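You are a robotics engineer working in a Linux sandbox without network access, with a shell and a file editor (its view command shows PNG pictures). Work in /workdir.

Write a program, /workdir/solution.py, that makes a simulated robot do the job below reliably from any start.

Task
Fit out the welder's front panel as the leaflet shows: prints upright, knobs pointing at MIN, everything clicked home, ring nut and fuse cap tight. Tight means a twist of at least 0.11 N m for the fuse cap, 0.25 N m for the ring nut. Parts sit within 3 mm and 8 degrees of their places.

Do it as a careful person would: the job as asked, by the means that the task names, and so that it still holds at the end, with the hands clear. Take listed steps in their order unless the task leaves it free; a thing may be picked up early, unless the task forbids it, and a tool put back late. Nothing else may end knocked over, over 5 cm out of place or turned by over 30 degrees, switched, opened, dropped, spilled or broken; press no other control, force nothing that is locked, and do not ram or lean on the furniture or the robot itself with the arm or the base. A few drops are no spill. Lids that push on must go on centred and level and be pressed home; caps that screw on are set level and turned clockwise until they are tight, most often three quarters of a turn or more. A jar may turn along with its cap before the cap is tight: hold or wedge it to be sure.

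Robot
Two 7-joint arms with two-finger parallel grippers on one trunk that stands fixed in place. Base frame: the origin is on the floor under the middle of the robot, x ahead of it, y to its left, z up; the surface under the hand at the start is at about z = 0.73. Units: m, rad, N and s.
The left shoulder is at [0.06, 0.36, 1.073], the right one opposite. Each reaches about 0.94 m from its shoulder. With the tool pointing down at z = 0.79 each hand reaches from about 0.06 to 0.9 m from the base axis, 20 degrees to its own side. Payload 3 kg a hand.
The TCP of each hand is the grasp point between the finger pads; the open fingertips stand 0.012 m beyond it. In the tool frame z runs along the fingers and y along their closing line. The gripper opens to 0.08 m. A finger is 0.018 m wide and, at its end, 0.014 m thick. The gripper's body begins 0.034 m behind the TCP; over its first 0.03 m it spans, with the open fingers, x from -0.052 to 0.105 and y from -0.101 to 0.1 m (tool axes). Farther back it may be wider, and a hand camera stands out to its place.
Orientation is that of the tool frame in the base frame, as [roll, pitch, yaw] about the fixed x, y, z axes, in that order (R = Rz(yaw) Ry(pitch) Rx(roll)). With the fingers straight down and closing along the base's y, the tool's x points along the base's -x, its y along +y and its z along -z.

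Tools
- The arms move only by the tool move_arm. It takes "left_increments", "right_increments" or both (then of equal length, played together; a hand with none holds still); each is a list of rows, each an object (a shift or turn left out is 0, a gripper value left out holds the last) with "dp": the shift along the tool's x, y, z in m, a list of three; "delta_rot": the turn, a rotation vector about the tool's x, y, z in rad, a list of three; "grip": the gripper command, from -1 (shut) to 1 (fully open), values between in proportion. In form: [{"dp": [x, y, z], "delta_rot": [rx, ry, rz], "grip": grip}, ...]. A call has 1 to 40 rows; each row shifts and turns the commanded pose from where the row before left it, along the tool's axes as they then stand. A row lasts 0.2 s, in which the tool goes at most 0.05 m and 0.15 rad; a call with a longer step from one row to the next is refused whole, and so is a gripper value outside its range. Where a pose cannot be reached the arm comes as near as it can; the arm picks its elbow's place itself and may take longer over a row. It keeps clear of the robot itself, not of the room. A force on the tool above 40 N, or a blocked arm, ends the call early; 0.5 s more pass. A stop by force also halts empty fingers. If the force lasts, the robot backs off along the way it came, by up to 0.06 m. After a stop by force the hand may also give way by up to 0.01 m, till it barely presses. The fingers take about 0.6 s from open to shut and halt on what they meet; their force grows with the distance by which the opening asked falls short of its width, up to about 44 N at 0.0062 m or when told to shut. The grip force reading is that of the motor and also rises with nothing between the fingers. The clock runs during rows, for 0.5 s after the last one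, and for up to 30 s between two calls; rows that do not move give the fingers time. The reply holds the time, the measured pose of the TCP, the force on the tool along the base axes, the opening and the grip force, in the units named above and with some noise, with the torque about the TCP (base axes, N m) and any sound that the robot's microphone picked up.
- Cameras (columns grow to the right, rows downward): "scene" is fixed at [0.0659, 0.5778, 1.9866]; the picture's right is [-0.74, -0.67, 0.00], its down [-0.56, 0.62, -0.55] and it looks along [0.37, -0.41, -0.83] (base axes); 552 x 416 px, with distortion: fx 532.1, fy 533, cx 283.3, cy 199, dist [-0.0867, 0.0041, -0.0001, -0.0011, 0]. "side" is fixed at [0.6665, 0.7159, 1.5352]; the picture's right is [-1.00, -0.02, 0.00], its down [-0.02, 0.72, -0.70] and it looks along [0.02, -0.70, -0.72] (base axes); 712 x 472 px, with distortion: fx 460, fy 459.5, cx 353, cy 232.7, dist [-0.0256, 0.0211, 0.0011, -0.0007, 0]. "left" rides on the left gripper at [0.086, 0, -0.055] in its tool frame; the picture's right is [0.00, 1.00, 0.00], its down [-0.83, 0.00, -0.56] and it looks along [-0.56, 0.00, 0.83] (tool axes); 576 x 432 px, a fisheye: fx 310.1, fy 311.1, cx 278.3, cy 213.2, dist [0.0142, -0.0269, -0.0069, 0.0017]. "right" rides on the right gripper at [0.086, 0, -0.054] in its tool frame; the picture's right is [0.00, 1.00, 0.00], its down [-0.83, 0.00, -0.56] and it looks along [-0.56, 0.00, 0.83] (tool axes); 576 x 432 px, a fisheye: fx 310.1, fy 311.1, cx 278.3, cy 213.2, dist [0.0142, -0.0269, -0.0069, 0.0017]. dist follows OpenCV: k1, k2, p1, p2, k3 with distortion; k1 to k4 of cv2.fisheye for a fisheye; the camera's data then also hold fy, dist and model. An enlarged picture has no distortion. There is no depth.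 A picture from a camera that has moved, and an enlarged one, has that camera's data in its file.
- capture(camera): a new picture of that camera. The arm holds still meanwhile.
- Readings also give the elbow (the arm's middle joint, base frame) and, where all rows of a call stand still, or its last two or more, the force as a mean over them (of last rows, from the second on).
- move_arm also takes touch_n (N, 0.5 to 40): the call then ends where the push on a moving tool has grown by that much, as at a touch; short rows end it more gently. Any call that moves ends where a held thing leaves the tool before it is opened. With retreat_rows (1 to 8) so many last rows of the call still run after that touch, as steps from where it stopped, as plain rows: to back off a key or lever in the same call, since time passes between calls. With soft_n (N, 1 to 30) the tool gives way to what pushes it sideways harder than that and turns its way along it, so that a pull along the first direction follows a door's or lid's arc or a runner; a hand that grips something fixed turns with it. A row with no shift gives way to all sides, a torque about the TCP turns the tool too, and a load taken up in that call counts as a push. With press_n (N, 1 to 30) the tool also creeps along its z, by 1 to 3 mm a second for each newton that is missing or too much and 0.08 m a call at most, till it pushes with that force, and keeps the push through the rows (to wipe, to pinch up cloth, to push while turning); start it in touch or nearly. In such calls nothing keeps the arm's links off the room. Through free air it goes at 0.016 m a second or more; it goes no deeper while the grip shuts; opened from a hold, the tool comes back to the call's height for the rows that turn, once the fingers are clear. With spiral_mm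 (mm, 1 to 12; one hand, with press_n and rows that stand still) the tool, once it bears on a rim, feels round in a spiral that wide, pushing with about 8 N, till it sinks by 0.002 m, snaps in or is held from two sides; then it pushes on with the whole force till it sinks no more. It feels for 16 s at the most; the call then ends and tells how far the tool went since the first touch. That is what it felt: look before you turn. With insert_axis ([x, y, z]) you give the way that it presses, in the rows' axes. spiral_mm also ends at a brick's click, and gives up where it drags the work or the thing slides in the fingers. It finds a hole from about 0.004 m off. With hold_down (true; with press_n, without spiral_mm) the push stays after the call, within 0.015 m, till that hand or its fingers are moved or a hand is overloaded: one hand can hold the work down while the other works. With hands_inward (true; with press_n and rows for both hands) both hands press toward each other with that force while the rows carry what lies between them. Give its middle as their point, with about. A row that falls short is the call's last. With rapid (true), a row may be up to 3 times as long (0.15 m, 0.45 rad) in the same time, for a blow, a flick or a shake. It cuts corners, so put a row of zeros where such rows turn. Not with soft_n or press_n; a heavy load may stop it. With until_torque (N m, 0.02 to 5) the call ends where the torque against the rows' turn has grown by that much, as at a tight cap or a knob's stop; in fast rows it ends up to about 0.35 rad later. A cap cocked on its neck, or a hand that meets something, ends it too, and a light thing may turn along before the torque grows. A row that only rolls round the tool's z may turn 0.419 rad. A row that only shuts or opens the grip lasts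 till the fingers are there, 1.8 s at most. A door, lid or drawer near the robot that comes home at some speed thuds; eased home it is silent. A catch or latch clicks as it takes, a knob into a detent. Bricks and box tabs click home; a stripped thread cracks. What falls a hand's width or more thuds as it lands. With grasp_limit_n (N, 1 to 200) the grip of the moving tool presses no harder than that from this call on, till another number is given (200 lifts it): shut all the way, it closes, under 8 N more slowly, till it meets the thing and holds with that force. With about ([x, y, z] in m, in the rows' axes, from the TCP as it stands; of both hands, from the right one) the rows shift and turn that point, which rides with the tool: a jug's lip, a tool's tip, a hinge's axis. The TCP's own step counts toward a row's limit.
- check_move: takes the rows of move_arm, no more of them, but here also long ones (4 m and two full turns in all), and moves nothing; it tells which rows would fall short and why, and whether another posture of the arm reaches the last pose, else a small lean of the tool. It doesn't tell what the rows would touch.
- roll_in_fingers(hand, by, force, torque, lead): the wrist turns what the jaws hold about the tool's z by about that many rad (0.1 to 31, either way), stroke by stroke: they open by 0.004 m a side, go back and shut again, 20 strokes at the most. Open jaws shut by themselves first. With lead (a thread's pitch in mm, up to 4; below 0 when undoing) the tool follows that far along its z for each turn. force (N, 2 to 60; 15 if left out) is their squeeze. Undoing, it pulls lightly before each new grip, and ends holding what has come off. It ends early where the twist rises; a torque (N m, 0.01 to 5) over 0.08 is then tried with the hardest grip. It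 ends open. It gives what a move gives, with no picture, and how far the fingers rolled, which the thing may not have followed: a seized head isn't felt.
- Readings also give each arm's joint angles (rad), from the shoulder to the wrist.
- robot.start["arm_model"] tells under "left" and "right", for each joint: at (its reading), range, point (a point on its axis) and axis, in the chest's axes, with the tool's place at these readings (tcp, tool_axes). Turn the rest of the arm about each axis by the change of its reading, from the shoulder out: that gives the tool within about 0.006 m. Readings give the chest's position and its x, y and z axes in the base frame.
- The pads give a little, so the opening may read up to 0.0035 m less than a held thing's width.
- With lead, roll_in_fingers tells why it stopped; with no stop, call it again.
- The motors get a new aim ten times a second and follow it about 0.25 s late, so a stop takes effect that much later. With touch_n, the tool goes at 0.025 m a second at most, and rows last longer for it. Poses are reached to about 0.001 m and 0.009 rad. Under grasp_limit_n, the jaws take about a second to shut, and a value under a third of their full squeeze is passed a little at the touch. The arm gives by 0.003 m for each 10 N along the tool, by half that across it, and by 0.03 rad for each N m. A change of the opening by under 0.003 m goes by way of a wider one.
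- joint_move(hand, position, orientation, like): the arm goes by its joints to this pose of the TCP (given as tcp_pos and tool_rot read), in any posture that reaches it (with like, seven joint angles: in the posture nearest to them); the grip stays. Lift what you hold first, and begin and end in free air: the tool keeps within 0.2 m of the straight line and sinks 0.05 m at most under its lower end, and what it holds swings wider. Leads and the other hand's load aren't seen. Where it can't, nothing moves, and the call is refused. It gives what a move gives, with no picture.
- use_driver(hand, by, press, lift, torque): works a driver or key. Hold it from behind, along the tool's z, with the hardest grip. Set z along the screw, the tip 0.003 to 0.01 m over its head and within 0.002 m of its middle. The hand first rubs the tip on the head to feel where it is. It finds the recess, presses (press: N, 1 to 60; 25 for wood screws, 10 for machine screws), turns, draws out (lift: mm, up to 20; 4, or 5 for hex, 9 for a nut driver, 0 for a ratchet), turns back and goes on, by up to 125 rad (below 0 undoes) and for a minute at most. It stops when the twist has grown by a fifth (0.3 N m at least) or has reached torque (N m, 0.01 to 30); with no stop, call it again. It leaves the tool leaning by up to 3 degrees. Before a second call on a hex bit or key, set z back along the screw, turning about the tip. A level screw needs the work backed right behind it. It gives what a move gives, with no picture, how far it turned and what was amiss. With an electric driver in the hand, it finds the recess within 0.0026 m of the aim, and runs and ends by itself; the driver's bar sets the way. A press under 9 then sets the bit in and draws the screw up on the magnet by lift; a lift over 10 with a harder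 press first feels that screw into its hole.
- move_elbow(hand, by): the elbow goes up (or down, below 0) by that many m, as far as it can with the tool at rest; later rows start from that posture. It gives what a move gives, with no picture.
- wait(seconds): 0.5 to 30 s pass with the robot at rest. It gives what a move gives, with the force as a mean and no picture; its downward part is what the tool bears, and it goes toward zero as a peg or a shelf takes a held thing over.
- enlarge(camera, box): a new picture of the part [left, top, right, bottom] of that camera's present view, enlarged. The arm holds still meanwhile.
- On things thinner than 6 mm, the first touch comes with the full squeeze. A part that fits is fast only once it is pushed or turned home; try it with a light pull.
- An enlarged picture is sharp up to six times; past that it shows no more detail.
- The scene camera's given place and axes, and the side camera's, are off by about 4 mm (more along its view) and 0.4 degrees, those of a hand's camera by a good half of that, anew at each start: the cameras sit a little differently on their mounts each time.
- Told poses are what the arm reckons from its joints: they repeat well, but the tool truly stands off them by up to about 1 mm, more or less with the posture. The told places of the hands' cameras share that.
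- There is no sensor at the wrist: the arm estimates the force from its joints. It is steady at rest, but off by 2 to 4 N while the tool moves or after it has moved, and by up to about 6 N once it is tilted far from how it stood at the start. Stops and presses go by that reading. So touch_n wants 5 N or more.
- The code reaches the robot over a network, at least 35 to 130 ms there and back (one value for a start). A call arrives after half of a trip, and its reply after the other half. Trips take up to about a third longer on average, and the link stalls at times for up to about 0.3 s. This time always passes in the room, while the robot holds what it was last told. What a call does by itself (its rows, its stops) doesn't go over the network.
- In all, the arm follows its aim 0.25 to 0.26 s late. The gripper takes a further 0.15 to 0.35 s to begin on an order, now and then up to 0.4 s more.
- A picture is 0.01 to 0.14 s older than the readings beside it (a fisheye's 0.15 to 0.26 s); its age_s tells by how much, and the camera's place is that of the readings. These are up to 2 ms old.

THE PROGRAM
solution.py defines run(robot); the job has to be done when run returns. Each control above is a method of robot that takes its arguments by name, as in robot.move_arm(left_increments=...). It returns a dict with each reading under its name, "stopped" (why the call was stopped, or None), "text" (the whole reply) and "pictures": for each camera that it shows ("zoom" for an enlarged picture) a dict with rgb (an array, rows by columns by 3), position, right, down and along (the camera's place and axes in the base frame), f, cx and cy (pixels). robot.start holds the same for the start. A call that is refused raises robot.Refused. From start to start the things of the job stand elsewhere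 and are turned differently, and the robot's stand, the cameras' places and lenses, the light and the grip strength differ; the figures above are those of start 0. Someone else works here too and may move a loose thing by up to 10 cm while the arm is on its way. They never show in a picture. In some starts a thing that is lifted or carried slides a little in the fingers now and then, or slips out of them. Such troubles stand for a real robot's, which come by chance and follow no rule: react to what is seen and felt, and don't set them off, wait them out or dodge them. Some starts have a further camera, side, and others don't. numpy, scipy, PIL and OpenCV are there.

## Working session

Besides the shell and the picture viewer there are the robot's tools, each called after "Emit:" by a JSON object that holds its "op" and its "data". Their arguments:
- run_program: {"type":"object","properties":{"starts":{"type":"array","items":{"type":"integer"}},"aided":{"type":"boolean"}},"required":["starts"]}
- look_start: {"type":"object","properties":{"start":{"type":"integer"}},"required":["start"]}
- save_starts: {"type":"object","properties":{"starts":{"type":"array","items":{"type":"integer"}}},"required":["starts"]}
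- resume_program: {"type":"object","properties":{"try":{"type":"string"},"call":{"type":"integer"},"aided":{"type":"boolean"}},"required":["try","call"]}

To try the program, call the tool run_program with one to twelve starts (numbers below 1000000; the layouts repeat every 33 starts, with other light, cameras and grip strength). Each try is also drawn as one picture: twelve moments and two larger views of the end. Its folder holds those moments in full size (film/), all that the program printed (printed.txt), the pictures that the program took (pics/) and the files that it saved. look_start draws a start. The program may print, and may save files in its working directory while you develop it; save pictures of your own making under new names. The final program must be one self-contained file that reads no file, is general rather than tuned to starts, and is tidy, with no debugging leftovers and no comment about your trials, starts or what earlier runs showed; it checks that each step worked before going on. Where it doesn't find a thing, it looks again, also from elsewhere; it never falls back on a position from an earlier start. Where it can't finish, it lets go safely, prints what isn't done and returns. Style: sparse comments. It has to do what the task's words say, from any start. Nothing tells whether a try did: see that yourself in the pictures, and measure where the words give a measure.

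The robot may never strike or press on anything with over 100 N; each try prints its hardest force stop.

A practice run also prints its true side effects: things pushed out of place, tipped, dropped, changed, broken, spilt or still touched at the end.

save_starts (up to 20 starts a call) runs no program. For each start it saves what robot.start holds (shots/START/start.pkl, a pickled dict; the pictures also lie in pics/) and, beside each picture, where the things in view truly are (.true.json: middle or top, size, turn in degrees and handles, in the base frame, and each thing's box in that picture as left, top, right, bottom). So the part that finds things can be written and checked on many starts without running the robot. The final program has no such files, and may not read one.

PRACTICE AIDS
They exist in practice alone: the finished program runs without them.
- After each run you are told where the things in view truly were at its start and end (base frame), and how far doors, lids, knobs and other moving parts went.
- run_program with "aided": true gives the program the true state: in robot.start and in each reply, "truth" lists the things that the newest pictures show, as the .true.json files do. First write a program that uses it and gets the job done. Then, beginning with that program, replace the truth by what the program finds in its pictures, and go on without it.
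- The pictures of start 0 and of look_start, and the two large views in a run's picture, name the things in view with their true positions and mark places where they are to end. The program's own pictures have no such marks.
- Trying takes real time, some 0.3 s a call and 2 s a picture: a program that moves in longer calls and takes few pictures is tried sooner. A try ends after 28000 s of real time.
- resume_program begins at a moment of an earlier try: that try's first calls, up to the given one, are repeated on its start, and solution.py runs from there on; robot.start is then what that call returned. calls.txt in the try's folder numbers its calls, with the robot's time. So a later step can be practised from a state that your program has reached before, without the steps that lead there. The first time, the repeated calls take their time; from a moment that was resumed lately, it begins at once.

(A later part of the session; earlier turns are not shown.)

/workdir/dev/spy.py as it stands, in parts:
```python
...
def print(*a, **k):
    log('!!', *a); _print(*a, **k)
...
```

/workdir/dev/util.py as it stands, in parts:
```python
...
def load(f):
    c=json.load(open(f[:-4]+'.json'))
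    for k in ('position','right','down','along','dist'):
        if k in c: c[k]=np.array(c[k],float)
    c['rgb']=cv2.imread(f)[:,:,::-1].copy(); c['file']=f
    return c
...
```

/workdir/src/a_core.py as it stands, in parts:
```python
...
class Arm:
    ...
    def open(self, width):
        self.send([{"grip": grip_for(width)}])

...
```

Emit:
{"op": "run_program", "data": {"starts": [101,104,105,110,118,122,125,128,123,126,131,99], "aided": true}}

```text
start 101: the program ran to its end; ended at 1236 s after 571 calls; force stops 0; side effects: none; picture: runs/023_start101/film.png
truly, at the start (base frame, m): insulating bush middle [0.611, -0.535, 0.741], turned -93.0 degrees; torch connector middle [0.7, -0.32, 0.754], turned -90.0 degrees; panel fuse middle [0.638, -0.334, 0.75], turned -90.0 degrees; volt meter middle [0.449, 0.22, 0.742], turned 165.0 degrees; amp meter middle [0.421, -0.013, 0.742], turned 151.0 degrees; gas rocker middle [0.663, 0.371, 0.745], turned -15.0 degrees; power rocker middle [0.843, 0.062, 0.745], turned -83.0 degrees; voltage knob middle [0.628, 0.152, 0.763], turned 0.0 degrees; speed knob middle [0.628, 0.309, 0.763], turned -90.0 degrees; ready lens middle [0.577, -0.267, 0.745], turned -115.0 degrees; overheat lens middle [0.507, -0.202, 0.745], turned 21.0 degrees; minus terminal middle [0.527, -0.011, 0.745], turned -100.0 degrees; plus terminal middle [0.846, 0.18, 0.745], turned 117.0 degrees; ring nut middle [0.777, -0.364, 0.765], turned -90.0 degrees; fuse cap middle [0.638, -0.44, 0.765], turned -90.0 degrees; control parts board middle [0.7, 0.23, 0.742], turned -90.0 degrees
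truly, at the end (base frame, m): insulating bush middle [0.65, -0.102, 0.777], turned 30.0 degrees; torch connector middle [0.65, -0.103, 0.788], turned -90.0 degrees; volt meter middle [0.776, 0.018, 0.766], turned -90.0 degrees; amp meter middle [0.776, -0.052, 0.766], turned -90.0 degrees; gas rocker middle [0.776, -0.118, 0.769], turned -90.0 degrees; power rocker middle [0.776, -0.17, 0.769], turned -90.0 degrees; voltage knob middle [0.714, 0.018, 0.782], turned -90.0 degrees; speed knob middle [0.714, -0.052, 0.782], turned -90.0 degrees; ready lens middle [0.726, -0.118, 0.769], turned -105.0 degrees; overheat lens middle [0.726, -0.17, 0.769], turned -19.0 degrees; minus terminal middle [0.644, 0.03, 0.768], turned -100.0 degrees; plus terminal middle [0.644, -0.022, 0.768], turned 87.0 degrees; ring nut middle [0.65, -0.102, 0.785], turned -23.0 degrees; fuse cap middle [0.654, -0.174, 0.784], turned -93.0 degrees
the amp meter has moved
the fingers do not get to the power rocker
the panel is fitted out
elbow -0.508 wall -0.630 j4 2.72 calls 571 clock 1236 real 1974

start 104: the program ran to its end; ended at 1231 s after 594 calls; force stops 1, the hardest at 40 N; side effects: none; picture: runs/023_start104/film.png
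truly, at the start (base frame, m): insulating bush middle [0.407, -0.554, 0.741], turned -31.0 degrees; torch connector middle [0.85, -0.43, 0.748], turned 129.0 degrees; panel fuse middle [0.573, -0.43, 0.75], turned -89.0 degrees; volt meter middle [0.507, -0.195, 0.744], turned -104.0 degrees; amp meter middle [0.435, 0.159, 0.742], turned -106.0 degrees; gas rocker middle [0.499, 0.029, 0.745], turned 38.0 degrees; power rocker middle [0.867, 0.167, 0.745], turned 137.0 degrees; voltage knob middle [0.574, 0.006, 0.743], turned -166.0 degrees; speed knob middle [0.577, 0.136, 0.763], turned -34.0 degrees; ready lens middle [0.418, -0.265, 0.745], turned -1.0 degrees; overheat lens middle [0.426, -0.498, 0.745], turned -154.0 degrees; minus terminal middle [0.848, 0.11, 0.745], turned 110.0 degrees; plus terminal middle [0.891, 0.23, 0.745], turned 153.0 degrees; ring nut middle [0.696, -0.463, 0.765], turned 167.0 degrees; fuse cap middle [0.574, -0.537, 0.765], turned -89.0 degrees; control parts board middle [0.65, 0.13, 0.742], turned -90.0 degrees
truly, at the end (base frame, m): insulating bush middle [0.6, -0.203, 0.777], turned 25.0 degrees; torch connector middle [0.601, -0.203, 0.788], turned -87.0 degrees; volt meter middle [0.726, -0.082, 0.766], turned -90.0 degrees; amp meter middle [0.726, -0.152, 0.766], turned -90.0 degrees; gas rocker middle [0.726, -0.218, 0.769], turned -90.0 degrees; power rocker middle [0.726, -0.27, 0.769], turned -90.0 degrees; voltage knob middle [0.664, -0.082, 0.782], turned -89.0 degrees; speed knob middle [0.664, -0.152, 0.782], turned -90.0 degrees; ready lens middle [0.676, -0.218, 0.769], turned 10.0 degrees; overheat lens middle [0.676, -0.27, 0.769], turned -119.0 degrees; minus terminal middle [0.594, -0.07, 0.768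], turned 70.0 degrees; plus terminal middle [0.594, -0.122, 0.768], turned 123.0 degrees; ring nut middle [0.6, -0.202, 0.785], turned -143.0 degrees; fuse cap middle [0.604, -0.274, 0.784], turned -87.0 degrees
the fingers do not get to the volt meter
the panel is fitted out
elbow -0.508 wall -0.728 j4 2.70 calls 594 clock 1231 real 2037

start 105: the program ran to its end; ended at 1245 s after 599 calls; force stops 0; side effects: none; picture: runs/023_start105/film.png
truly, at the start (base frame, m): insulating bush middle [0.637, -0.54, 0.741], turned 37.0 degrees; torch connector middle [0.454, -0.285, 0.748], turned -121.0 degrees; panel fuse middle [0.574, -0.339, 0.75], turned -90.0 degrees; volt meter middle [0.523, -0.089, 0.746], turned -125.0 degrees; amp meter middle [0.897, 0.256, 0.742], turned -30.0 degrees; gas rocker middle [0.561, 0.382, 0.745], turned 58.0 degrees; power rocker middle [0.809, 0.234, 0.745], turned 98.0 degrees; voltage knob middle [0.579, 0.098, 0.743], turned 28.0 degrees; speed knob middle [0.59, 0.236, 0.763], turned -22.0 degrees; ready lens middle [0.498, -0.025, 0.745], turned -55.0 degrees; overheat lens middle [0.839, -0.318, 0.745], turned 25.0 degrees; minus terminal middle [0.39, 0.2, 0.745], turned -37.0 degrees; plus terminal middle [0.444, 0.131, 0.745], turned 0.0 degrees; ring nut middle [0.712, -0.37, 0.765], turned -90.0 degrees; fuse cap middle [0.574, -0.446, 0.765], turned -90.0 degrees; torch parts board middle [0.65, -0.37, 0.742], turned -90.0 degrees
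truly, at the end (base frame, m): insulating bush middle [0.6, -0.102, 0.777], turned -180.0 degrees; torch connector middle [0.6, -0.103, 0.788], turned -88.0 degrees; volt meter middle [0.726, 0.018, 0.766], turned -90.0 degrees; amp meter middle [0.726, -0.052, 0.766], turned -90.0 degrees; gas rocker middle [0.726, -0.118, 0.769], turned -90.0 degrees; power rocker middle [0.726, -0.17, 0.769], turned -89.0 degrees; voltage knob middle [0.664, 0.018, 0.782], turned -90.0 degrees; speed knob middle [0.664, -0.052, 0.782], turned -89.0 degrees; ready lens middle [0.676, -0.118, 0.769], turned -84.0 degrees; overheat lens middle [0.676, -0.17, 0.769], turned -5.0 degrees; minus terminal middle [0.594, 0.03, 0.768], turned -57.0 degrees; plus terminal middle [0.594, -0.022, 0.768], turned -20.0 degrees; ring nut middle [0.6, -0.102, 0.785], turned -22.0 degrees; fuse cap middle [0.604, -0.174, 0.784], turned -95.0 degrees
the ring nut has moved
the panel is fitted out
elbow -0.484 wall -0.630 j4 2.64 calls 599 clock 1244 real 2066

start 110: the program ran to its end; ended at 1170 s after 540 calls; force stops 0; side effects: none; picture: runs/023_start110/film.png
truly, at the start (base frame, m): insulating bush middle [0.472, -0.265, 0.741], turned 129.0 degrees; torch connector middle [0.48, -0.17, 0.748], turned 94.0 degrees; panel fuse middle [0.574, -0.24, 0.75], turned -90.0 degrees; volt meter middle [0.845, 0.367, 0.742], turned -70.0 degrees; amp meter middle [0.39, 0.225, 0.742], turned 178.0 degrees; gas rocker middle [0.444, 0.125, 0.745], turned 151.0 degrees; power rocker middle [0.626, 0.206, 0.745], turned -171.0 degrees; voltage knob middle [0.567, 0.201, 0.743], turned -57.0 degrees; speed knob middle [0.565, 0.423, 0.763], turned -93.0 degrees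; ready lens middle [0.506, -0.022, 0.745], turned 60.0 degrees; overheat lens middle [0.72, -0.405, 0.745], turned -166.0 degrees; minus terminal middle [0.465, 0.258, 0.745], turned 165.0 degrees; plus terminal middle [0.607, 0.511, 0.745], turned -139.0 degrees; ring nut middle [0.711, -0.257, 0.765], turned 31.0 degrees; fuse cap middle [0.574, -0.347, 0.765], turned -90.0 degrees; torch parts board middle [0.65, -0.27, 0.742], turned -90.0 degrees
truly, at the end (base frame, m): insulating bush middle [0.6, -0.002, 0.777], turned 120.0 degrees; torch connector middle [0.6, -0.002, 0.788], turned -90.0 degrees; volt meter middle [0.726, 0.118, 0.766], turned -89.0 degrees; amp meter middle [0.726, 0.048, 0.766], turned -90.0 degrees; gas rocker middle [0.726, -0.018, 0.769], turned -91.0 degrees; power rocker middle [0.726, -0.07, 0.769], turned -90.0 degrees; voltage knob middle [0.664, 0.118, 0.782], turned -90.0 degrees; speed knob middle [0.664, 0.048, 0.782], turned -89.0 degrees; ready lens middle [0.676, -0.018, 0.769], turned 19.0 degrees; overheat lens middle [0.676, -0.07, 0.769], turned -157.0 degrees; minus terminal middle [0.594, 0.13, 0.768], turned 155.0 degrees; plus terminal middle [0.594, 0.078, 0.768], turned -148.0 degrees; ring nut middle [0.6, -0.002, 0.785], turned 10.0 degrees; fuse cap middle [0.604, -0.074, 0.784], turned -92.0 degrees
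the fingers do not get to the ring nut
the panel is fitted out
elbow -0.434 wall -0.530 j4 2.68 calls 540 clock 1170 real 1985

start 118: the program ran to its end; ended at 1301 s after 603 calls; force stops 0; side effects: none; picture: runs/023_start118/film.png
truly, at the start (base frame, m): insulating bush middle [0.483, -0.323, 0.741], turned 166.0 degrees; torch connector middle [0.536, -0.437, 0.748], turned 6.0 degrees; panel fuse middle [0.662, -0.466, 0.75], turned -85.0 degrees; volt meter middle [0.887, 0.08, 0.742], turned 159.0 degrees; amp meter middle [0.898, 0.227, 0.742], turned -146.0 degrees; gas rocker middle [0.823, 0.179, 0.745], turned -168.0 degrees; power rocker middle [0.65, 0.288, 0.745], turned -89.0 degrees; voltage knob middle [0.63, -0.006, 0.747], turned 142.0 degrees; speed knob middle [0.61, 0.191, 0.763], turned -87.0 degrees; ready lens middle [0.739, -0.652, 0.745], turned -139.0 degrees; overheat lens middle [0.674, -0.349, 0.745], turned 18.0 degrees; minus terminal middle [0.523, 0.052, 0.745], turned -106.0 degrees; plus terminal middle [0.496, -0.225, 0.745], turned -176.0 degrees; ring nut middle [0.817, -0.501, 0.765], turned -19.0 degrees; fuse cap middle [0.671, -0.572, 0.765], turned -85.0 degrees; control parts board middle [0.686, 0.117, 0.742], turned -87.0 degrees
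truly, at the end (base frame, m): insulating bush middle [0.65, -0.202, 0.777], turned 135.0 degrees; torch connector middle [0.649, -0.203, 0.788], turned -89.0 degrees; volt meter middle [0.776, -0.082, 0.766], turned -90.0 degrees; amp meter middle [0.776, -0.152, 0.766], turned -90.0 degrees; gas rocker middle [0.776, -0.218, 0.769], turned -89.0 degrees; power rocker middle [0.776, -0.27, 0.769], turned -90.0 degrees; voltage knob middle [0.714, -0.082, 0.782], turned -90.0 degrees; speed knob middle [0.714, -0.152, 0.782], turned -89.0 degrees; ready lens middle [0.726, -0.218, 0.769], turned -29.0 degrees; overheat lens middle [0.726, -0.27, 0.769], turned -22.0 degrees; minus terminal middle [0.644, -0.07, 0.768], turned -105.0 degrees; plus terminal middle [0.644, -0.122, 0.768], turned -155.0 degrees; ring nut middle [0.65, -0.202, 0.785], turned 25.0 degrees; fuse cap middle [0.654, -0.274, 0.784], turned -86.0 degrees
the insulating bush is not seated
the fingers do not get to the voltage knob
the panel is fitted out
elbow -0.496 wall -0.728 j4 2.63 calls 603 clock 1301 real 2156

start 122: the program ran to its end; ended at 1220 s after 572 calls; force stops 0; side effects: none; picture: runs/023_start122/film.png
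truly, at the start (base frame, m): insulating bush middle [0.634, -0.199, 0.741], turned 158.0 degrees; torch connector middle [0.516, -0.325, 0.748], turned 131.0 degrees; panel fuse middle [0.597, -0.322, 0.75], turned -87.0 degrees; volt meter middle [0.522, -0.058, 0.746], turned -31.0 degrees; amp meter middle [0.851, 0.317, 0.742], turned 160.0 degrees; gas rocker middle [0.781, 0.273, 0.745], turned -166.0 degrees; power rocker middle [0.483, 0.332, 0.745], turned -39.0 degrees; voltage knob middle [0.583, 0.147, 0.744], turned -147.0 degrees; speed knob middle [0.586, 0.258, 0.763], turned 134.0 degrees; ready lens middle [0.467, -0.39, 0.745], turned -26.0 degrees; overheat lens middle [0.447, -0.021, 0.745], turned -44.0 degrees; minus terminal middle [0.493, 0.12, 0.745], turned -32.0 degrees; plus terminal middle [0.39, 0.166, 0.745], turned -55.0 degrees; ring nut middle [0.745, -0.364, 0.765], turned 89.0 degrees; fuse cap middle [0.602, -0.429, 0.765], turned -87.0 degrees; control parts board middle [0.64, 0.285, 0.742], turned -89.0 degrees
truly, at the end (base frame, m): torch connector middle [0.6, -0.051, 0.788], turned -90.0 degrees; volt meter middle [0.726, 0.068, 0.766], turned -90.0 degrees; amp meter middle [0.726, -0.002, 0.766], turned -90.0 degrees; gas rocker middle [0.726, -0.068, 0.769], turned -90.0 degrees; power rocker middle [0.726, -0.12, 0.769], turned -90.0 degrees; voltage knob middle [0.664, 0.068, 0.782], turned -91.0 degrees; speed knob middle [0.664, -0.002, 0.782], turned -90.0 degrees; ready lens middle [0.676, -0.068, 0.769], turned 14.0 degrees; overheat lens middle [0.676, -0.12, 0.769], turned -84.0 degrees; minus terminal middle [0.594, 0.08, 0.768], turned -23.0 degrees; plus terminal middle [0.594, 0.028, 0.768],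 turned -75.0 degrees; ring nut middle [0.6, -0.052, 0.785], turned 113.0 degrees; fuse cap middle [0.604, -0.124, 0.784], turned -93.0 degrees
the torch connector has moved
the panel is fitted out
elbow -0.462 wall -0.580 j4 2.70 calls 572 clock 1220 real 2077

start 125: the program ran to its end; ended at 1073 s after 493 calls; force stops 0; side effects: none; picture: runs/023_start125/film.png
truly, at the start (base frame, m): insulating bush middle [0.79, -0.068, 0.745], turned -90.0 degrees; torch connector middle [0.424, -0.188, 0.748], turned -47.0 degrees; panel fuse middle [0.574, -0.239, 0.75], turned -90.0 degrees; volt meter middle [0.422, 0.37, 0.742], turned -159.0 degrees; amp meter middle [0.622, 0.495, 0.742], turned 104.0 degrees; gas rocker middle [0.877, 0.35, 0.745], turned -135.0 degrees; power rocker middle [0.745, 0.471, 0.745], turned 76.0 degrees; voltage knob middle [0.59, 0.249, 0.763], turned 1.0 degrees; speed knob middle [0.585, 0.331, 0.763], turned 153.0 degrees; ready lens middle [0.826, -0.251, 0.745], turned 178.0 degrees; overheat lens middle [0.485, -0.133, 0.745], turned 111.0 degrees; minus terminal middle [0.488, 0.27, 0.745], turned 134.0 degrees; plus terminal middle [0.431, 0.159, 0.745], turned -68.0 degrees; ring nut middle [0.712, -0.27, 0.765], turned -90.0 degrees; fuse cap middle [0.574, -0.346, 0.765], turned -90.0 degrees; torch parts board middle [0.65, -0.27, 0.742], turned -90.0 degrees
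truly, at the end (base frame, m): insulating bush middle [0.601, -0.002, 0.777], turned 62.0 degrees; torch connector middle [0.601, -0.001, 0.788], turned -91.0 degrees; volt meter middle [0.726, 0.118, 0.766], turned -90.0 degrees; amp meter middle [0.726, 0.048, 0.766], turned -90.0 degrees; gas rocker middle [0.726, -0.018, 0.769], turned -90.0 degrees; power rocker middle [0.726, -0.07, 0.769], turned -90.0 degrees; voltage knob middle [0.664, 0.118, 0.782], turned -90.0 degrees; speed knob middle [0.664, 0.048, 0.782], turned -89.0 degrees; ready lens middle [0.887, -0.28, 0.738], turned -136.0 degrees; overheat lens middle [0.676, -0.07, 0.769], turned 161.0 degrees; minus terminal middle [0.594, 0.13, 0.768], turned 125.0 degrees; plus terminal middle [0.594, 0.078, 0.768], turned -87.0 degrees; ring nut middle [0.6, -0.002, 0.785], turned -111.0 degrees; fuse cap middle [0.604, -0.074, 0.784], turned -90.0 degrees
the ready lens has moved
there is no way to take the ready lens
not done: the ready lens
the arm does not get to the overheat lens
not done: ready lens
elbow -0.438 wall -0.530 j4 2.72 calls 493 clock 1073 real 1812

start 128: the program ran to its end; ended at 1339 s after 628 calls; force stops 0; side effects: none; picture: runs/023_start128/film.png
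truly, at the start (base frame, m): insulating bush middle [0.685, -0.503, 0.741], turned -71.0 degrees; torch connector middle [0.48, -0.17, 0.748], turned -93.0 degrees; panel fuse middle [0.571, -0.329, 0.75], turned -86.0 degrees; volt meter middle [0.472, 0.055, 0.742], turned 50.0 degrees; amp meter middle [0.677, 0.408, 0.742], turned -33.0 degrees; gas rocker middle [0.799, 0.181, 0.745], turned 18.0 degrees; power rocker middle [0.465, 0.312, 0.745], turned 22.0 degrees; voltage knob middle [0.578, 0.152, 0.763], turned 0.0 degrees; speed knob middle [0.585, 0.385, 0.739], turned -177.0 degrees; ready lens middle [0.507, -0.318, 0.745], turned -176.0 degrees; overheat lens middle [0.795, -0.238, 0.745], turned -94.0 degrees; minus terminal middle [0.77, 0.404, 0.745], turned -135.0 degrees; plus terminal middle [0.781, 0.122, 0.745], turned 31.0 degrees; ring nut middle [0.692, -0.314, 0.765], turned 152.0 degrees; fuse cap middle [0.563, -0.4, 0.765], turned -176.0 degrees; torch parts board middle [0.65, -0.354, 0.742], turned -86.0 degrees
truly, at the end (base frame, m): insulating bush middle [0.601, -0.101, 0.777], turned 4.0 degrees; torch connector middle [0.6, -0.102, 0.788], turned -86.0 degrees; volt meter middle [0.726, 0.018, 0.766], turned -90.0 degrees; amp meter middle [0.726, -0.052, 0.766], turned -90.0 degrees; gas rocker middle [0.726, -0.118, 0.769], turned -90.0 degrees; power rocker middle [0.726, -0.17, 0.769], turned -90.0 degrees; voltage knob middle [0.664, 0.018, 0.782], turned -91.0 degrees; speed knob middle [0.664, -0.052, 0.782], turned -89.0 degrees; ready lens middle [0.676, -0.118, 0.769], turned 141.0 degrees; overheat lens middle [0.676, -0.17, 0.769], turned -84.0 degrees; minus terminal middle [0.594, 0.03, 0.768], turned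 155.0 degrees; plus terminal middle [0.594, -0.022, 0.768], turned -19.0 degrees; ring nut middle [0.6, -0.102, 0.785], turned -83.0 degrees; fuse cap middle [0.604, -0.174, 0.784], turned -92.0 degrees
the torch connector is not straight
the ring nut has moved
the speed knob slipped out of the fingers
the panel is fitted out
elbow -0.514 wall -0.628 j4 2.68 calls 628 clock 1339 real 2249

start 123: the program ran to its end; ended at 1310 s after 596 calls; force stops 0; side effects: none; picture: runs/023_start123/film.png
truly, at the start (base frame, m): insulating bush middle [0.553, -0.383, 0.741], turned 25.0 degrees; torch connector middle [0.949, -0.362, 0.748], turned 90.0 degrees; panel fuse middle [0.627, -0.312, 0.75], turned -91.0 degrees; volt meter middle [0.521, 0.349, 0.742], turned -14.0 degrees; amp meter middle [0.608, 0.445, 0.742], turned -105.0 degrees; gas rocker middle [0.549, 0.21, 0.745], turned 115.0 degrees; power rocker middle [0.744, 0.456, 0.745], turned -103.0 degrees; voltage knob middle [0.628, 0.202, 0.763], turned 0.0 degrees; speed knob middle [0.628, 0.359, 0.763], turned -90.0 degrees; ready lens middle [0.533, 0.01, 0.745], turned 1.0 degrees; overheat lens middle [0.459, -0.091, 0.745], turned -164.0 degrees; minus terminal middle [0.823, 0.158, 0.745], turned 141.0 degrees; plus terminal middle [0.889, 0.42, 0.745], turned -37.0 degrees; ring nut middle [0.769, -0.322, 0.765], turned -19.0 degrees; fuse cap middle [0.628, -0.408, 0.765], turned -11.0 degrees; relay middle [0.622, 0.534, 0.752], turned -90.0 degrees
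truly, at the end (base frame, m): insulating bush middle [0.649, -0.052, 0.777], turned 62.0 degrees; torch connector middle [0.649, -0.053, 0.788], turned -91.0 degrees; volt meter middle [0.776, 0.068, 0.766], turned -90.0 degrees; amp meter middle [0.776, -0.002, 0.766], turned -91.0 degrees; gas rocker middle [0.776, -0.068, 0.769], turned -90.0 degrees; power rocker middle [0.776, -0.12, 0.769], turned -90.0 degrees; voltage knob middle [0.714, 0.068, 0.782], turned -91.0 degrees; speed knob middle [0.714, -0.002, 0.782], turned -90.0 degrees; ready lens middle [0.726, -0.068, 0.769], turned -29.0 degrees; overheat lens middle [0.726, -0.12, 0.769], turned 36.0 degrees; minus terminal middle [0.644, 0.08, 0.768], turned 92.0 degrees; plus terminal middle [0.644, 0.028, 0.768], turned 173.0 degrees; ring nut middle [0.65, -0.052, 0.785], turned 68.0 degrees; fuse cap middle [0.654, -0.124, 0.784], turned -97.0 degrees
the overheat lens has moved
the panel is fitted out
elbow -0.484 wall -0.580 j4 2.75 calls 596 clock 1310 real 2109

start 126: the program ran to its end; ended at 1154 s after 573 calls; force stops 0; side effects: none; picture: runs/023_start126/film.png
truly, at the start (base frame, m): insulating bush middle [0.568, -0.24, 0.745], turned 171.0 degrees; torch connector middle [0.398, -0.173, 0.748], turned 7.0 degrees; panel fuse middle [0.619, -0.4, 0.75], turned -78.0 degrees; volt meter middle [0.919, 0.274, 0.742], turned -136.0 degrees; amp meter middle [0.792, 0.256, 0.742], turned -14.0 degrees; gas rocker middle [0.51, 0.325, 0.745], turned 122.0 degrees; power rocker middle [0.787, 0.101, 0.745], turned 59.0 degrees; voltage knob middle [0.578, 0.101, 0.744], turned 122.0 degrees; speed knob middle [0.578, 0.309, 0.763], turned -90.0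 degrees; ready lens middle [0.519, 0.033, 0.745], turned 122.0 degrees; overheat lens middle [0.532, -0.355, 0.745], turned 4.0 degrees; minus terminal middle [0.43, 0.225, 0.745], turned 162.0 degrees; plus terminal middle [0.788, 0.163, 0.745], turned -20.0 degrees; ring nut middle [0.761, -0.401, 0.765], turned -78.0 degrees; fuse cap middle [0.641, -0.505, 0.765], turned -78.0 degrees; relay middle [0.572, 0.484, 0.752], turned -90.0 degrees
truly, at the end (base frame, m): torch connector middle [0.6, -0.102, 0.788], turned -89.0 degrees; volt meter middle [0.726, 0.018, 0.766], turned -90.0 degrees; amp meter middle [0.726, -0.052, 0.766], turned -89.0 degrees; gas rocker middle [0.726, -0.118, 0.769], turned -90.0 degrees; power rocker middle [0.726, -0.17, 0.769], turned -90.0 degrees; voltage knob middle [0.664, 0.018, 0.782], turned -90.0 degrees; speed knob middle [0.664, -0.052, 0.782], turned -90.0 degrees; ready lens middle [0.676, -0.118, 0.769], turned 122.0 degrees; overheat lens middle [0.676, -0.17, 0.769], turned -37.0 degrees; minus terminal middle [0.594, 0.03, 0.768], turned 142.0 degrees; plus terminal middle [0.594, -0.022, 0.768], turned -69.0 degrees; ring nut middle [0.6, -0.102, 0.785], turned -26.0 degrees; fuse cap middle [0.604, -0.174, 0.784], turned -85.0 degrees
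the insulating bush is not seated
the voltage knob is not straight
the panel is fitted out
elbow -0.485 wall -0.628 j4 2.61 calls 573 clock 1154 real 1907

start 131: the program ran to its end; ended at 1171 s after 599 calls; force stops 0; side effects: none; picture: runs/023_start131/film.png
truly, at the start (base frame, m): insulating bush middle [0.599, -0.155, 0.741], turned 95.0 degrees; torch connector middle [0.464, 0.04, 0.748], turned -136.0 degrees; panel fuse middle [0.58, -0.246, 0.75], turned -92.0 degrees; volt meter middle [0.507, 0.435, 0.742], turned -8.0 degrees; amp meter middle [0.405, 0.44, 0.742], turned 71.0 degrees; gas rocker middle [0.427, 0.187, 0.745], turned -51.0 degrees; power rocker middle [0.919, 0.276, 0.745], turned 138.0 degrees; voltage knob middle [0.593, 0.249, 0.763], turned 4.0 degrees; speed knob middle [0.583, 0.406, 0.763], turned -86.0 degrees; ready lens middle [0.401, -0.382, 0.745], turned -25.0 degrees; overheat lens middle [0.451, -0.046, 0.745], turned 83.0 degrees; minus terminal middle [0.902, 0.357, 0.745], turned -34.0 degrees; plus terminal middle [0.5, 0.188, 0.745], turned 83.0 degrees; ring nut middle [0.718, -0.28, 0.765], turned -92.0 degrees; fuse cap middle [0.577, -0.353, 0.765], turned -92.0 degrees; torch parts board middle [0.656, -0.279, 0.742], turned -92.0 degrees
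truly, at the end (base frame, m): insulating bush middle [0.601, -0.002, 0.777], turned 106.0 degrees; torch connector middle [0.6, -0.003, 0.788], turned -89.0 degrees; volt meter middle [0.726, 0.118, 0.766], turned -90.0 degrees; amp meter middle [0.726, 0.048, 0.766], turned -90.0 degrees; gas rocker middle [0.726, -0.018, 0.769], turned -91.0 degrees; power rocker middle [0.726, -0.07, 0.769], turned -89.0 degrees; voltage knob middle [0.664, 0.118, 0.782], turned -90.0 degrees; speed knob middle [0.664, 0.048, 0.782], turned -89.0 degrees; ready lens middle [0.676, -0.018, 0.769], turned 5.0 degrees; overheat lens middle [0.676, -0.07, 0.769], turned 63.0 degrees; minus terminal middle [0.594, 0.13, 0.768], turned -164.0 degrees; plus terminal middle [0.594, 0.078, 0.768], turned 63.0 degrees; ring nut middle [0.6, -0.002, 0.785], turned -106.0 degrees; fuse cap middle [0.604, -0.074, 0.784], turned -90.0 degrees
the voltage knob is not straight
the voltage knob is not straight
the voltage knob is not straight
not done: the voltage knob
not done: voltage knob
elbow -0.429 wall -0.530 j4 2.79 calls 599 clock 1171 real 1975

start 99: the program ran to its end; ended at 1172 s after 527 calls; force stops 0; side effects: none; picture: runs/023_start99/film.png
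truly, at the start (base frame, m): insulating bush middle [0.579, -0.497, 0.741], turned 100.0 degrees; torch connector middle [0.521, -0.253, 0.748], turned 121.0 degrees; panel fuse middle [0.625, -0.324, 0.75], turned -85.0 degrees; volt meter middle [0.516, 0.024, 0.742], turned 73.0 degrees; amp meter middle [0.789, 0.029, 0.747], turned -177.0 degrees; gas rocker middle [0.498, 0.334, 0.745], turned -20.0 degrees; power rocker middle [0.851, 0.372, 0.745], turned 32.0 degrees; voltage knob middle [0.594, 0.161, 0.763], turned -1.0 degrees; speed knob middle [0.596, 0.318, 0.763], turned -91.0 degrees; ready lens middle [0.554, -0.351, 0.745], turned -150.0 degrees; overheat lens middle [0.462, -0.425, 0.745], turned -9.0 degrees; minus terminal middle [0.874, 0.205, 0.745], turned 99.0 degrees; plus terminal middle [0.492, 0.174, 0.745], turned 43.0 degrees; ring nut middle [0.766, -0.343, 0.765], turned -85.0 degrees; fuse cap middle [0.642, -0.408, 0.765], turned -69.0 degrees; control parts board middle [0.667, 0.238, 0.742], turned -91.0 degrees
truly, at the end (base frame, m): insulating bush middle [0.6, -0.101, 0.777], turned 156.0 degrees; torch connector middle [0.6, -0.101, 0.788], turned -87.0 degrees; volt meter middle [0.726, 0.018, 0.766], turned -90.0 degrees; amp meter middle [0.726, -0.052, 0.766], turned -90.0 degrees; gas rocker middle [0.726, -0.118, 0.769], turned -90.0 degrees; power rocker middle [0.726, -0.17, 0.769], turned -89.0 degrees; voltage knob middle [0.664, 0.018, 0.782], turned -90.0 degrees; speed knob middle [0.664, -0.052, 0.782], turned -94.0 degrees; ready lens middle [0.676, -0.118, 0.769], turned 169.0 degrees; overheat lens middle [0.676, -0.17, 0.769], turned 21.0 degrees; minus terminal middle [0.594, 0.03, 0.768], turned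 19.0 degrees; plus terminal middle [0.594, -0.022, 0.768], turned 23.0 degrees; ring nut middle [0.6, -0.102, 0.785], turned 7.0 degrees; fuse cap middle [0.604, -0.174, 0.784], turned -87.0 degrees
the panel is fitted out
elbow -0.494 wall -0.628 j4 2.62 calls 527 clock 1172 real 1975
```

```bash
cd /workdir && cat dev/show.py && for r in 023_start125 023_start131 023_start126 023_start128; do echo == $r; python3 dev/show.py $r '!!|  \. |top |turn |check' | cut -c1-170; done
```

```text
import sys,re,glob
# show.py run [regex] : lines round troubles
for d in sorted(glob.glob(f'/workdir/runs/{sys.argv[1]}*')):
    L=open(d+'/log.txt').read().splitlines(); print('==',d.split('/')[-1])
    short=lambda l: re.sub(r'stopped in row (\d+) \((\w+) hand\): ',r'row\1 ',l).replace('the force on the tool changed by as much as was asked; the commanded pose now lies on the row\'s line, as far along as the tool got','touch').replace(' or is held from two sides; the commanded pose is now the measured one','').replace('; the commanded pose is now the measured one','')
    W=int(sys.argv[4]) if len(sys.argv)>4 else 230
    if len(sys.argv)>3:
        for l in L:
            if int(sys.argv[2])<=int(l.split()[0][1:])<=int(sys.argv[3]): print(short(l)[:W])
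    else:
        for l in L:
            if re.search(sys.argv[2],l): print(short(l)[:W])
== 023_start125
== 023_start125
#51   . joint_move right [-0.16, -0.45, 0.13, 2.19, 0.06, 1.4, -0.05]
#117   . joint_move left [-0.15, -0.45, 0.12, 2.19, 0.05, 1.39, -0.05]
#170 !! the ready lens has moved
#181   . move_arm None row4 the arm was blocked [[0.722, -0.331, 0.912]]
#188 !! there is no way to take the ready lens
#188 !! not done: the ready lens
#189   . move_arm None row3 the arm was blocked [[0.849, -0.334, 0.871]]
#195   . joint_move left [-0.15, -0.45, 0.12, 2.19, 0.06, 1.39, -0.05]
#197   . move_arm None row2 the arm was blocked [[0.846, -0.332, 0.87]]
#198   . move_arm None row2 the arm was blocked [[0.841, -0.328, 0.871]]
#198 !! the arm does not get to the overheat lens
#199   . move_arm None row2 the arm was blocked [[0.84, -0.327, 0.87]]
#206   . joint_move right [-0.16, -0.45, 0.13, 2.19, 0.06, 1.39, -0.05]
#246   . move_arm None row13 the arm was blocked (forearm on something outside) [[0.419, -0.132, 0.988]]
#247   . joint_move right [-0.16, -0.45, 0.13, 2.19, 0.05, 1.39, -0.05]
#253   . joint_move right [-0.16, -0.45, 0.13, 2.19, 0.06, 1.39, -0.05]
#274   . move_arm None row5 touch [[0.601, -0.002, 0.8]]
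#274 top 0.3 [0.1, -0.4, 0.2]
#300   . move_arm None row6 touch [[0.599, -0.002, 0.819]]
#300 top 1.0 [0.5, -0.1, 1.7]
#302 turn -1 -91
#304   . joint_move left [-0.15, -0.44, 0.12, 2.19, 0.05, 1.4, -0.05]
#309   . move_arm None row17 the arm was blocked (forearm on something outside) [[0.728, -0.315, 0.871]]
#364   . move_arm None row5 touch [[0.606, -0.074, 0.802]]
#364 top 0.3 [-0.1, -1.6, 0.4]
#465 turn 0 -90
#491 turn 1 -89
#493   . joint_move left [-0.16, -0.45, 0.13, 2.19, 0.06, 1.4, -0.05]
#493 !! not done: ready lens
== 023_start131
== 023_start131
#51   . joint_move right [-0.16, -0.45, 0.13, 2.19, 0.05, 1.39, -0.05]
#76   . move_arm None row5 touch [[0.37, -0, 0.758]]
#127   . joint_move right [-0.16, -0.44, 0.13, 2.19, 0.06, 1.4, -0.05]
#175   . joint_move right [-0.16, -0.44, 0.13, 2.19, 0.06, 1.4, -0.06]
#195   . joint_move left [-0.15, -0.45, 0.12, 2.19, 0.06, 1.39, -0.05]
#201   . joint_move right [-0.16, -0.45, 0.13, 2.19, 0.06, 1.39, -0.05]
#250   . joint_move right [-0.16, -0.45, 0.13, 2.19, 0.06, 1.4, -0.06]
#299   . move_arm None row5 touch [[0.602, -0.002, 0.801]]
#299 top 1.1 [2.8, -0.5, 1]
#328   . move_arm None row5 touch [[0.6, -0.002, 0.818]]
#328 top 0.3 [-0.7, -0.4, -0.1]
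#330 turn 1 -89
#335   . move_arm None row17 the arm was blocked [[0.729, -0.325, 0.871]]
#352   . joint_move right [-0.18, -0.45, 0.14, 2.19, 0.06, 1.39, -0.06]
#417   . move_arm None row6 touch [[0.605, -0.074, 0.802]]
#417 top 0.2 [0.1, 0.5, 1.6]
#523 turn -36 -93
#523 !! the voltage knob is not straight
#535   . move_arm pop None [[0.666, 0.12, 0.837]]
#547 turn -33 -90
#547 !! the voltage knob is not straight
#561   . move_arm pop None [[0.666, 0.118, 0.837]]
#573 turn -32 -90
#573 !! the voltage knob is not straight
#573 !! not done: the voltage knob
#598 turn 0 -89
#599 !! not done: voltage knob
== 023_start126
== 023_start126
#51   . joint_move right [-0.16, -0.44, 0.13, 2.19, 0.06, 1.4, -0.05]
#132   . joint_move left [-0.15, -0.44, 0.13, 2.19, 0.05, 1.4, -0.05]
#140   . joint_move right [-0.16, -0.45, 0.13, 2.2, 0.06, 1.39, -0.05]
#179   . joint_move left [-0.16, -0.45, 0.13, 2.19, 0.06, 1.4, -0.06]
#185   . joint_move right [-0.15, -0.45, 0.13, 2.19, 0.06, 1.39, -0.05]
#279   . move_arm None row4 touch [[0.6, -0.101, 0.814]]
#279 top 14.2 [1.3, 2.2, -0.6]
#280 !! the insulating bush is not seated
#308   . move_arm None row5 touch [[0.599, -0.104, 0.801]]
#308 top 1.1 [0.6, -0.9, 1.1]
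#336   . move_arm None row6 touch [[0.598, -0.104, 0.819]]
#336 top 1.1 [0.4, 0, 0.5]
#338 turn 1 -89
#399   . move_arm None row5 touch [[0.605, -0.174, 0.802]]
#399 top 0.8 [0.7, 0.7, 0.5]
#430   . joint_move right [-0.16, -0.44, 0.13, 2.19, 0.05, 1.4, -0.05]
#461   . joint_move right [-0.16, -0.44, 0.13, 2.19, 0.05, 1.39, -0.05]
#524 turn 15 -89
#524 !! the voltage knob is not straight
#538   . move_arm pop None [[0.661, 0.016, 0.837]]
#548 turn -1 -90
#572 turn 0 -90
#573 !! the panel is fitted out
== 023_start128
== 023_start128
#51   . joint_move right [-0.16, -0.45, 0.13, 2.19, 0.06, 1.4, -0.06]
#63   . joint_move left [-0.16, -0.44, 0.13, 2.19, 0.05, 1.4, -0.05]
#69   . joint_move right [-0.16, -0.44, 0.13, 2.19, 0.06, 1.4, -0.05]
#91   . joint_move right [-0.16, -0.45, 0.13, 2.19, 0.06, 1.39, -0.05]
#134   . move_arm None row5 touch [[0.45, -0.001, 0.754]]
#146   . joint_move right [-0.16, -0.45, 0.13, 2.19, 0.06, 1.4, -0.05]
#265   . move_arm None row5 touch [[0.601, -0.101, 0.801]]
#265 top 0.6 [0.4, -0.1, -1.1]
#293   . move_arm None row6 touch [[0.602, -0.102, 0.818]]
#293 top 0.2 [-1.5, 0.6, -0.3]
#295 turn 7 -83
#295 !! the torch connector is not straight
#320   . move_arm None row5 touch [[0.6, -0.102, 0.818]]
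#320 top 0.4 [-1.4, 1.4, 0.1]
#322 turn 4 -86
#332 !! the ring nut has moved
#354   . joint_move right [-0.16, -0.45, 0.13, 2.19, 0.05, 1.39, -0.05]
#397   . joint_move right [-0.16, -0.45, 0.13, 2.19, 0.06, 1.4, -0.05]
#420   . move_arm None row6 touch [[0.604, -0.173, 0.803]]
#420 top 0.7 [0.9, -1.3, -1.3]
#452   . joint_move right [-0.16, -0.45, 0.13, 2.19, 0.06, 1.39, -0.05]
#527 turn -2 -91
#544   . move_arm thud row28 the held thing left the tool [[0.386, 0.003, 0.865]]
#545 !! the speed knob slipped out of the fingers
#561   . joint_move left [-0.16, -0.45, 0.13, 2.19, 0.05, 1.39, -0.05]
#575   . joint_move right [-0.16, -0.45, 0.13, 2.19, 0.05, 1.4, -0.05]
#583   . joint_move left [-0.16, -0.44, 0.13, 2.19, 0.05, 1.39, -0.05]
#598   . joint_move right [-0.17, -0.45, 0.14, 2.19, 0.06, 1.4, -0.05]
#604   . joint_move right [-0.16, -0.45, 0.13, 2.19, 0.06, 1.4, -0.05]
#626 turn 1 -89
#628   . joint_move right [-0.16, -0.45, 0.13, 2.19, 0.05, 1.39, -0.05]
#628 !! the panel is fitted out
```

```bash
cd /workdir && python3 dev/show.py 023_start125 160 256 200; python3 - <<'EOF'
import pickle,numpy as np
np.set_printoptions(precision=2,suppress=True,linewidth=200)
d=pickle.load(open('/workdir/runs/023_start125/data.pkl','rb'))
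for n,l,r,e,p in d['joints']:
    if 176<=n<=207 or 243<=n<=248 or 305<=n<=311: print(n,np.array(r),np.array(e),np.array(p[2]),np.array(p[3]))
EOF
```

```text
== 023_start125
#160 insert [0.5 -1.4 -0.4] snap None 31.2 [0.4, -0.8, 0.3]
#162 mounted power rocker
#167 inspect ready lens right 2 [ready lens:47/85/w403 e1.4,-1.1]
#168 plan ready lens right final 0.2 pitch 0 at [0.0 0.0 30.2] w 16 open 28 rel 28 goal [0.6766 -0.0179 0.7541] tilt 0
#170 last look -100/-94/w0 FAR@0.827,-0.252 T0/80 bare 1.00 there 0.00 alone [10.1 -49.8 0.0]
#170 !! the ready lens has moved
#174 inspect ready lens right 2 []
#181   . move_arm None row4 the arm was blocked [[0.722, -0.331, 0.912]]
#182 search rel:78/57/w222 e0.9,-0.7 T80/80 ovl:71/91/w249 e1.3,-0.4 inb:59/59/w314 e5.0,0.2,z-4.0 T0/19 toc:79/89/w1139 e0.8,-0.4 y-27.4 rin:87/87/w2157 e1.1,-0.8 fuf:NONE fuc:89/73/w504 e0.6,-1.4 y0
#188 inspect ready lens right 3 [ready lens:79/70/w735 e0.3,-0.7,z1.4 T79/80, ready lens:78/67/w692 e0.3,-0.6,z1.4 T78/80]
#188 !! there is no way to take the ready lens
#188 !! not done: the ready lens
#189   . move_arm None row3 the arm was blocked [[0.849, -0.334, 0.871]]
#193 inspect overheat lens left 2 [overheat lens:54/82/w168 e0.6,-0.5,z1.4 T9/0, overheat lens:49/78/w154 e-0.8,-0.6]
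#195   . joint_move left [-0.15, -0.45, 0.12, 2.19, 0.06, 1.39, -0.05]
#196 plan overheat lens right stage 3.0 pitch 10 at [0.0 0.0 24.0] w 16 open 28 rel 28 goal [0.45 0 0.73] tilt 0
#197   . move_arm None row2 the arm was blocked [[0.846, -0.332, 0.87]]
#198   . move_arm None row2 the arm was blocked [[0.841, -0.328, 0.871]]
#198 !! the arm does not get to the overheat lens
#199   . move_arm None row2 the arm was blocked [[0.84, -0.327, 0.87]]
#204 inspect overheat lens right 3 [overheat lens:55/86/w344 e1.2,-0.3]
#206   . joint_move right [-0.16, -0.45, 0.13, 2.19, 0.06, 1.39, -0.05]
#207 plan overheat lens left final 0.2 pitch 0 at [0.0 0.0 30.2] w 16 open 28 rel 28 goal [0.6751 -0.07 0.754] tilt 0
#209 last look 34/73/w57 e1.2,-0.3 bare 0.37 there 0.56 alone [-1.7 -0.5 0.0]
#215 grip 15.6 of 16.3 [0.3, -0.1, -0.3]
#220 in hand overheat lens [[1.282 0.1844 0.5], tilt, 0, yaw, 161]
#224 insert [-0.1096 -0.26 -0.6245] snap None 15.6 [0, 0.3, 0.3]
#226 mounted overheat lens
#231 inspect insulating bush right 2 [insulating bush:84/83/w1679 e0.9,-0.7,z1.9 T19/19]
#232 plan insulating bush right stage 5.2 pitch 20 at [-3.9 -0.7 22.0] w 38 open 45 rel 50 goal [0.38 0 0.73] tilt 0
#234 last look 52/52/w155 e0.9,-0.7,z1.9 T19/19 bare 0.00 there 0.57 alone [-0.7412 -0.3832 0]
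#240 grip 37.5 of 38.4 [0.6, -0.4, -0.6]
#243 put down [0.1 0.4 0.4] None
#246   . move_arm None row13 the arm was blocked (forearm on something outside) [[0.419, -0.132, 0.988]]
#247   . joint_move right [-0.16, -0.45, 0.13, 2.19, 0.05, 1.39, -0.05]
#251 inspect insulating bush right 2 [insulating bush:98/98/w4584 e0.4,0.2]
#253   . joint_move right [-0.16, -0.45, 0.13, 2.19, 0.06, 1.39, -0.05]
#254 plan insulating bush right final 0.4 pitch 0 at [0.0 0.0 28.0] w 38 open 50 rel 50 goal [0.6006 -0.0019 0.7661] tilt 0
#256 last look 99/98/w1613 e0.4,0.2 bare 0.00 there 1.00 alone [0.1385 0.2504 0]
177 [-0.07  0.82  0.34  1.16 -0.23  1.38  0.25] [ 0.34 -0.35  1.23] [ 0.77 -0.25  0.95] [-3.14 -0.17 -3.14]
179 [-0.51  0.47  0.55  2.06 -0.21  0.45 -0.38] [ 0.26 -0.42  1.32] [ 0.7  -0.33  0.91] [ 3.14  0.28 -2.62]
181 [-0.51  0.53  0.57  1.93 -0.26  0.57 -0.55] [ 0.27 -0.43  1.31] [ 0.72 -0.33  0.91] [-3.11  0.24 -2.42]
183 [ 0.16  0.73  0.06  1.54 -0.36  0.69  0.98] [ 0.33 -0.31  1.25] [ 0.79 -0.23  0.88] [-3.14  0.28  2.62]
185 [-0.12  1.08  0.35  0.99 -0.31  1.06 -0.34] [ 0.38 -0.37  1.15] [ 0.85 -0.3   0.86] [ 3.14  0.07 -2.62]
187 [-0.35  1.1   0.56  1.12 -0.32  0.89 -0.96] [ 0.37 -0.43  1.15] [ 0.86 -0.34  0.84] [-3.14  0.28 -2.1 ]
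189 [-0.37  1.03  0.57  1.18 -0.3   0.9  -0.94] [ 0.36 -0.43  1.17] [ 0.85 -0.33  0.87] [ 3.14  0.27 -2.11]
190 [-0.37  1.03  0.57  1.18 -0.3   0.9  -0.94] [ 0.36 -0.43  1.17] [ 0.85 -0.33  0.87] [ 3.14  0.27 -2.11]
192 [-0.37  1.03  0.57  1.18 -0.3   0.9  -0.94] [ 0.36 -0.43  1.17] [ 0.85 -0.33  0.87] [ 3.14  0.27 -2.11]
194 [-0.37  1.03  0.57  1.18 -0.3   0.9  -0.94] [ 0.36 -0.43  1.17] [ 0.85 -0.33  0.87] [ 3.14  0.27 -2.11]
195 [-0.37  1.03  0.57  1.18 -0.3   0.9  -0.94] [ 0.36 -0.43  1.17] [ 0.85 -0.33  0.87] [ 3.14  0.27 -2.11]
197 [-0.38  1.02  0.57  1.19 -0.3   0.9  -0.93] [ 0.36 -0.43  1.18] [ 0.85 -0.33  0.87] [ 3.14  0.27 -2.12]
198 [-0.38  1.    0.57  1.23 -0.3   0.89 -0.92] [ 0.36 -0.43  1.18] [ 0.84 -0.33  0.87] [ 3.13  0.27 -2.13]
199 [-0.38  1.    0.57  1.23 -0.3   0.89 -0.91] [ 0.36 -0.43  1.19] [ 0.84 -0.33  0.87] [ 3.13  0.27 -2.13]
201 [-0.03  0.45  0.55  2.05 -0.25  1.15  0.16] [ 0.26 -0.32  1.33] [ 0.5  -0.12  0.87] [-3.14 -0.42 -2.62]
203 [-0.63  0.6   0.96  2.19 -0.39  0.81 -2.03] [ 0.28 -0.43  1.31] [ 0.54 -0.17  0.85] [-3.13  0.27 -0.53]
205 [-1.13 -0.73  0.82  2.15  0.51  1.55 -0.47] [ 0.04 -0.18  1.35] [ 0.48 -0.36  1.2 ] [ 3.14 -0.   -3.14]
206 [-0.15 -0.45  0.13  2.19  0.06  1.39 -0.05] [ 0.   -0.34  1.39] [ 0.48 -0.36  1.2 ] [3.14 0.   3.14]
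243 [-0.23  0.92  0.92  2.18 -0.74  0.8  -1.92] [ 0.35 -0.36  1.22] [0.38 0.   0.75] [ 3.14  0.35 -0.  ]
244 [-0.23  0.92  0.92  2.18 -0.74  0.8  -1.92] [ 0.35 -0.36  1.22] [0.38 0.   0.75] [ 3.14  0.35 -0.  ]
245 [-0.31  0.85  1.03  2.21 -0.67  0.86 -1.95] [ 0.33 -0.37  1.25] [0.38 0.   0.8 ] [-3.14  0.35 -0.  ]
246 [-1.42  0.39  1.98  2.43 -0.27  1.07 -1.22] [ 0.15 -0.44  1.38] [ 0.42 -0.13  0.99] [ 2.94  0.09 -1.17]
247 [-0.16 -0.45  0.13  2.19  0.05  1.39 -0.05] [-0.   -0.34  1.39] [ 0.48 -0.36  1.2 ] [-3.14  0.   -3.14]
248 [ 0.33  0.46  0.57  2.05 -0.33  1.15  0.06] [ 0.24 -0.25  1.32] [0.39 0.02 0.86] [ 3.14 -0.42 -2.09]
305 [ 0.06  0.91  0.1   1.12 -0.03  1.54  0.14] [ 0.36 -0.33  1.2 ] [ 0.73 -0.27  0.88] [-3.14 -0.42 -3.14]
307 [ 0.13  0.37  0.01  2.24 -0.18  0.26  0.31] [ 0.25 -0.33  1.34] [ 0.65 -0.27  0.87] [-3.14  0.28  3.14]
309 [-0.43  0.71  0.53  1.67 -0.18  0.9  -1.58] [ 0.32 -0.43  1.27] [ 0.73 -0.32  0.87] [ 3.1   0.2  -1.44]
```

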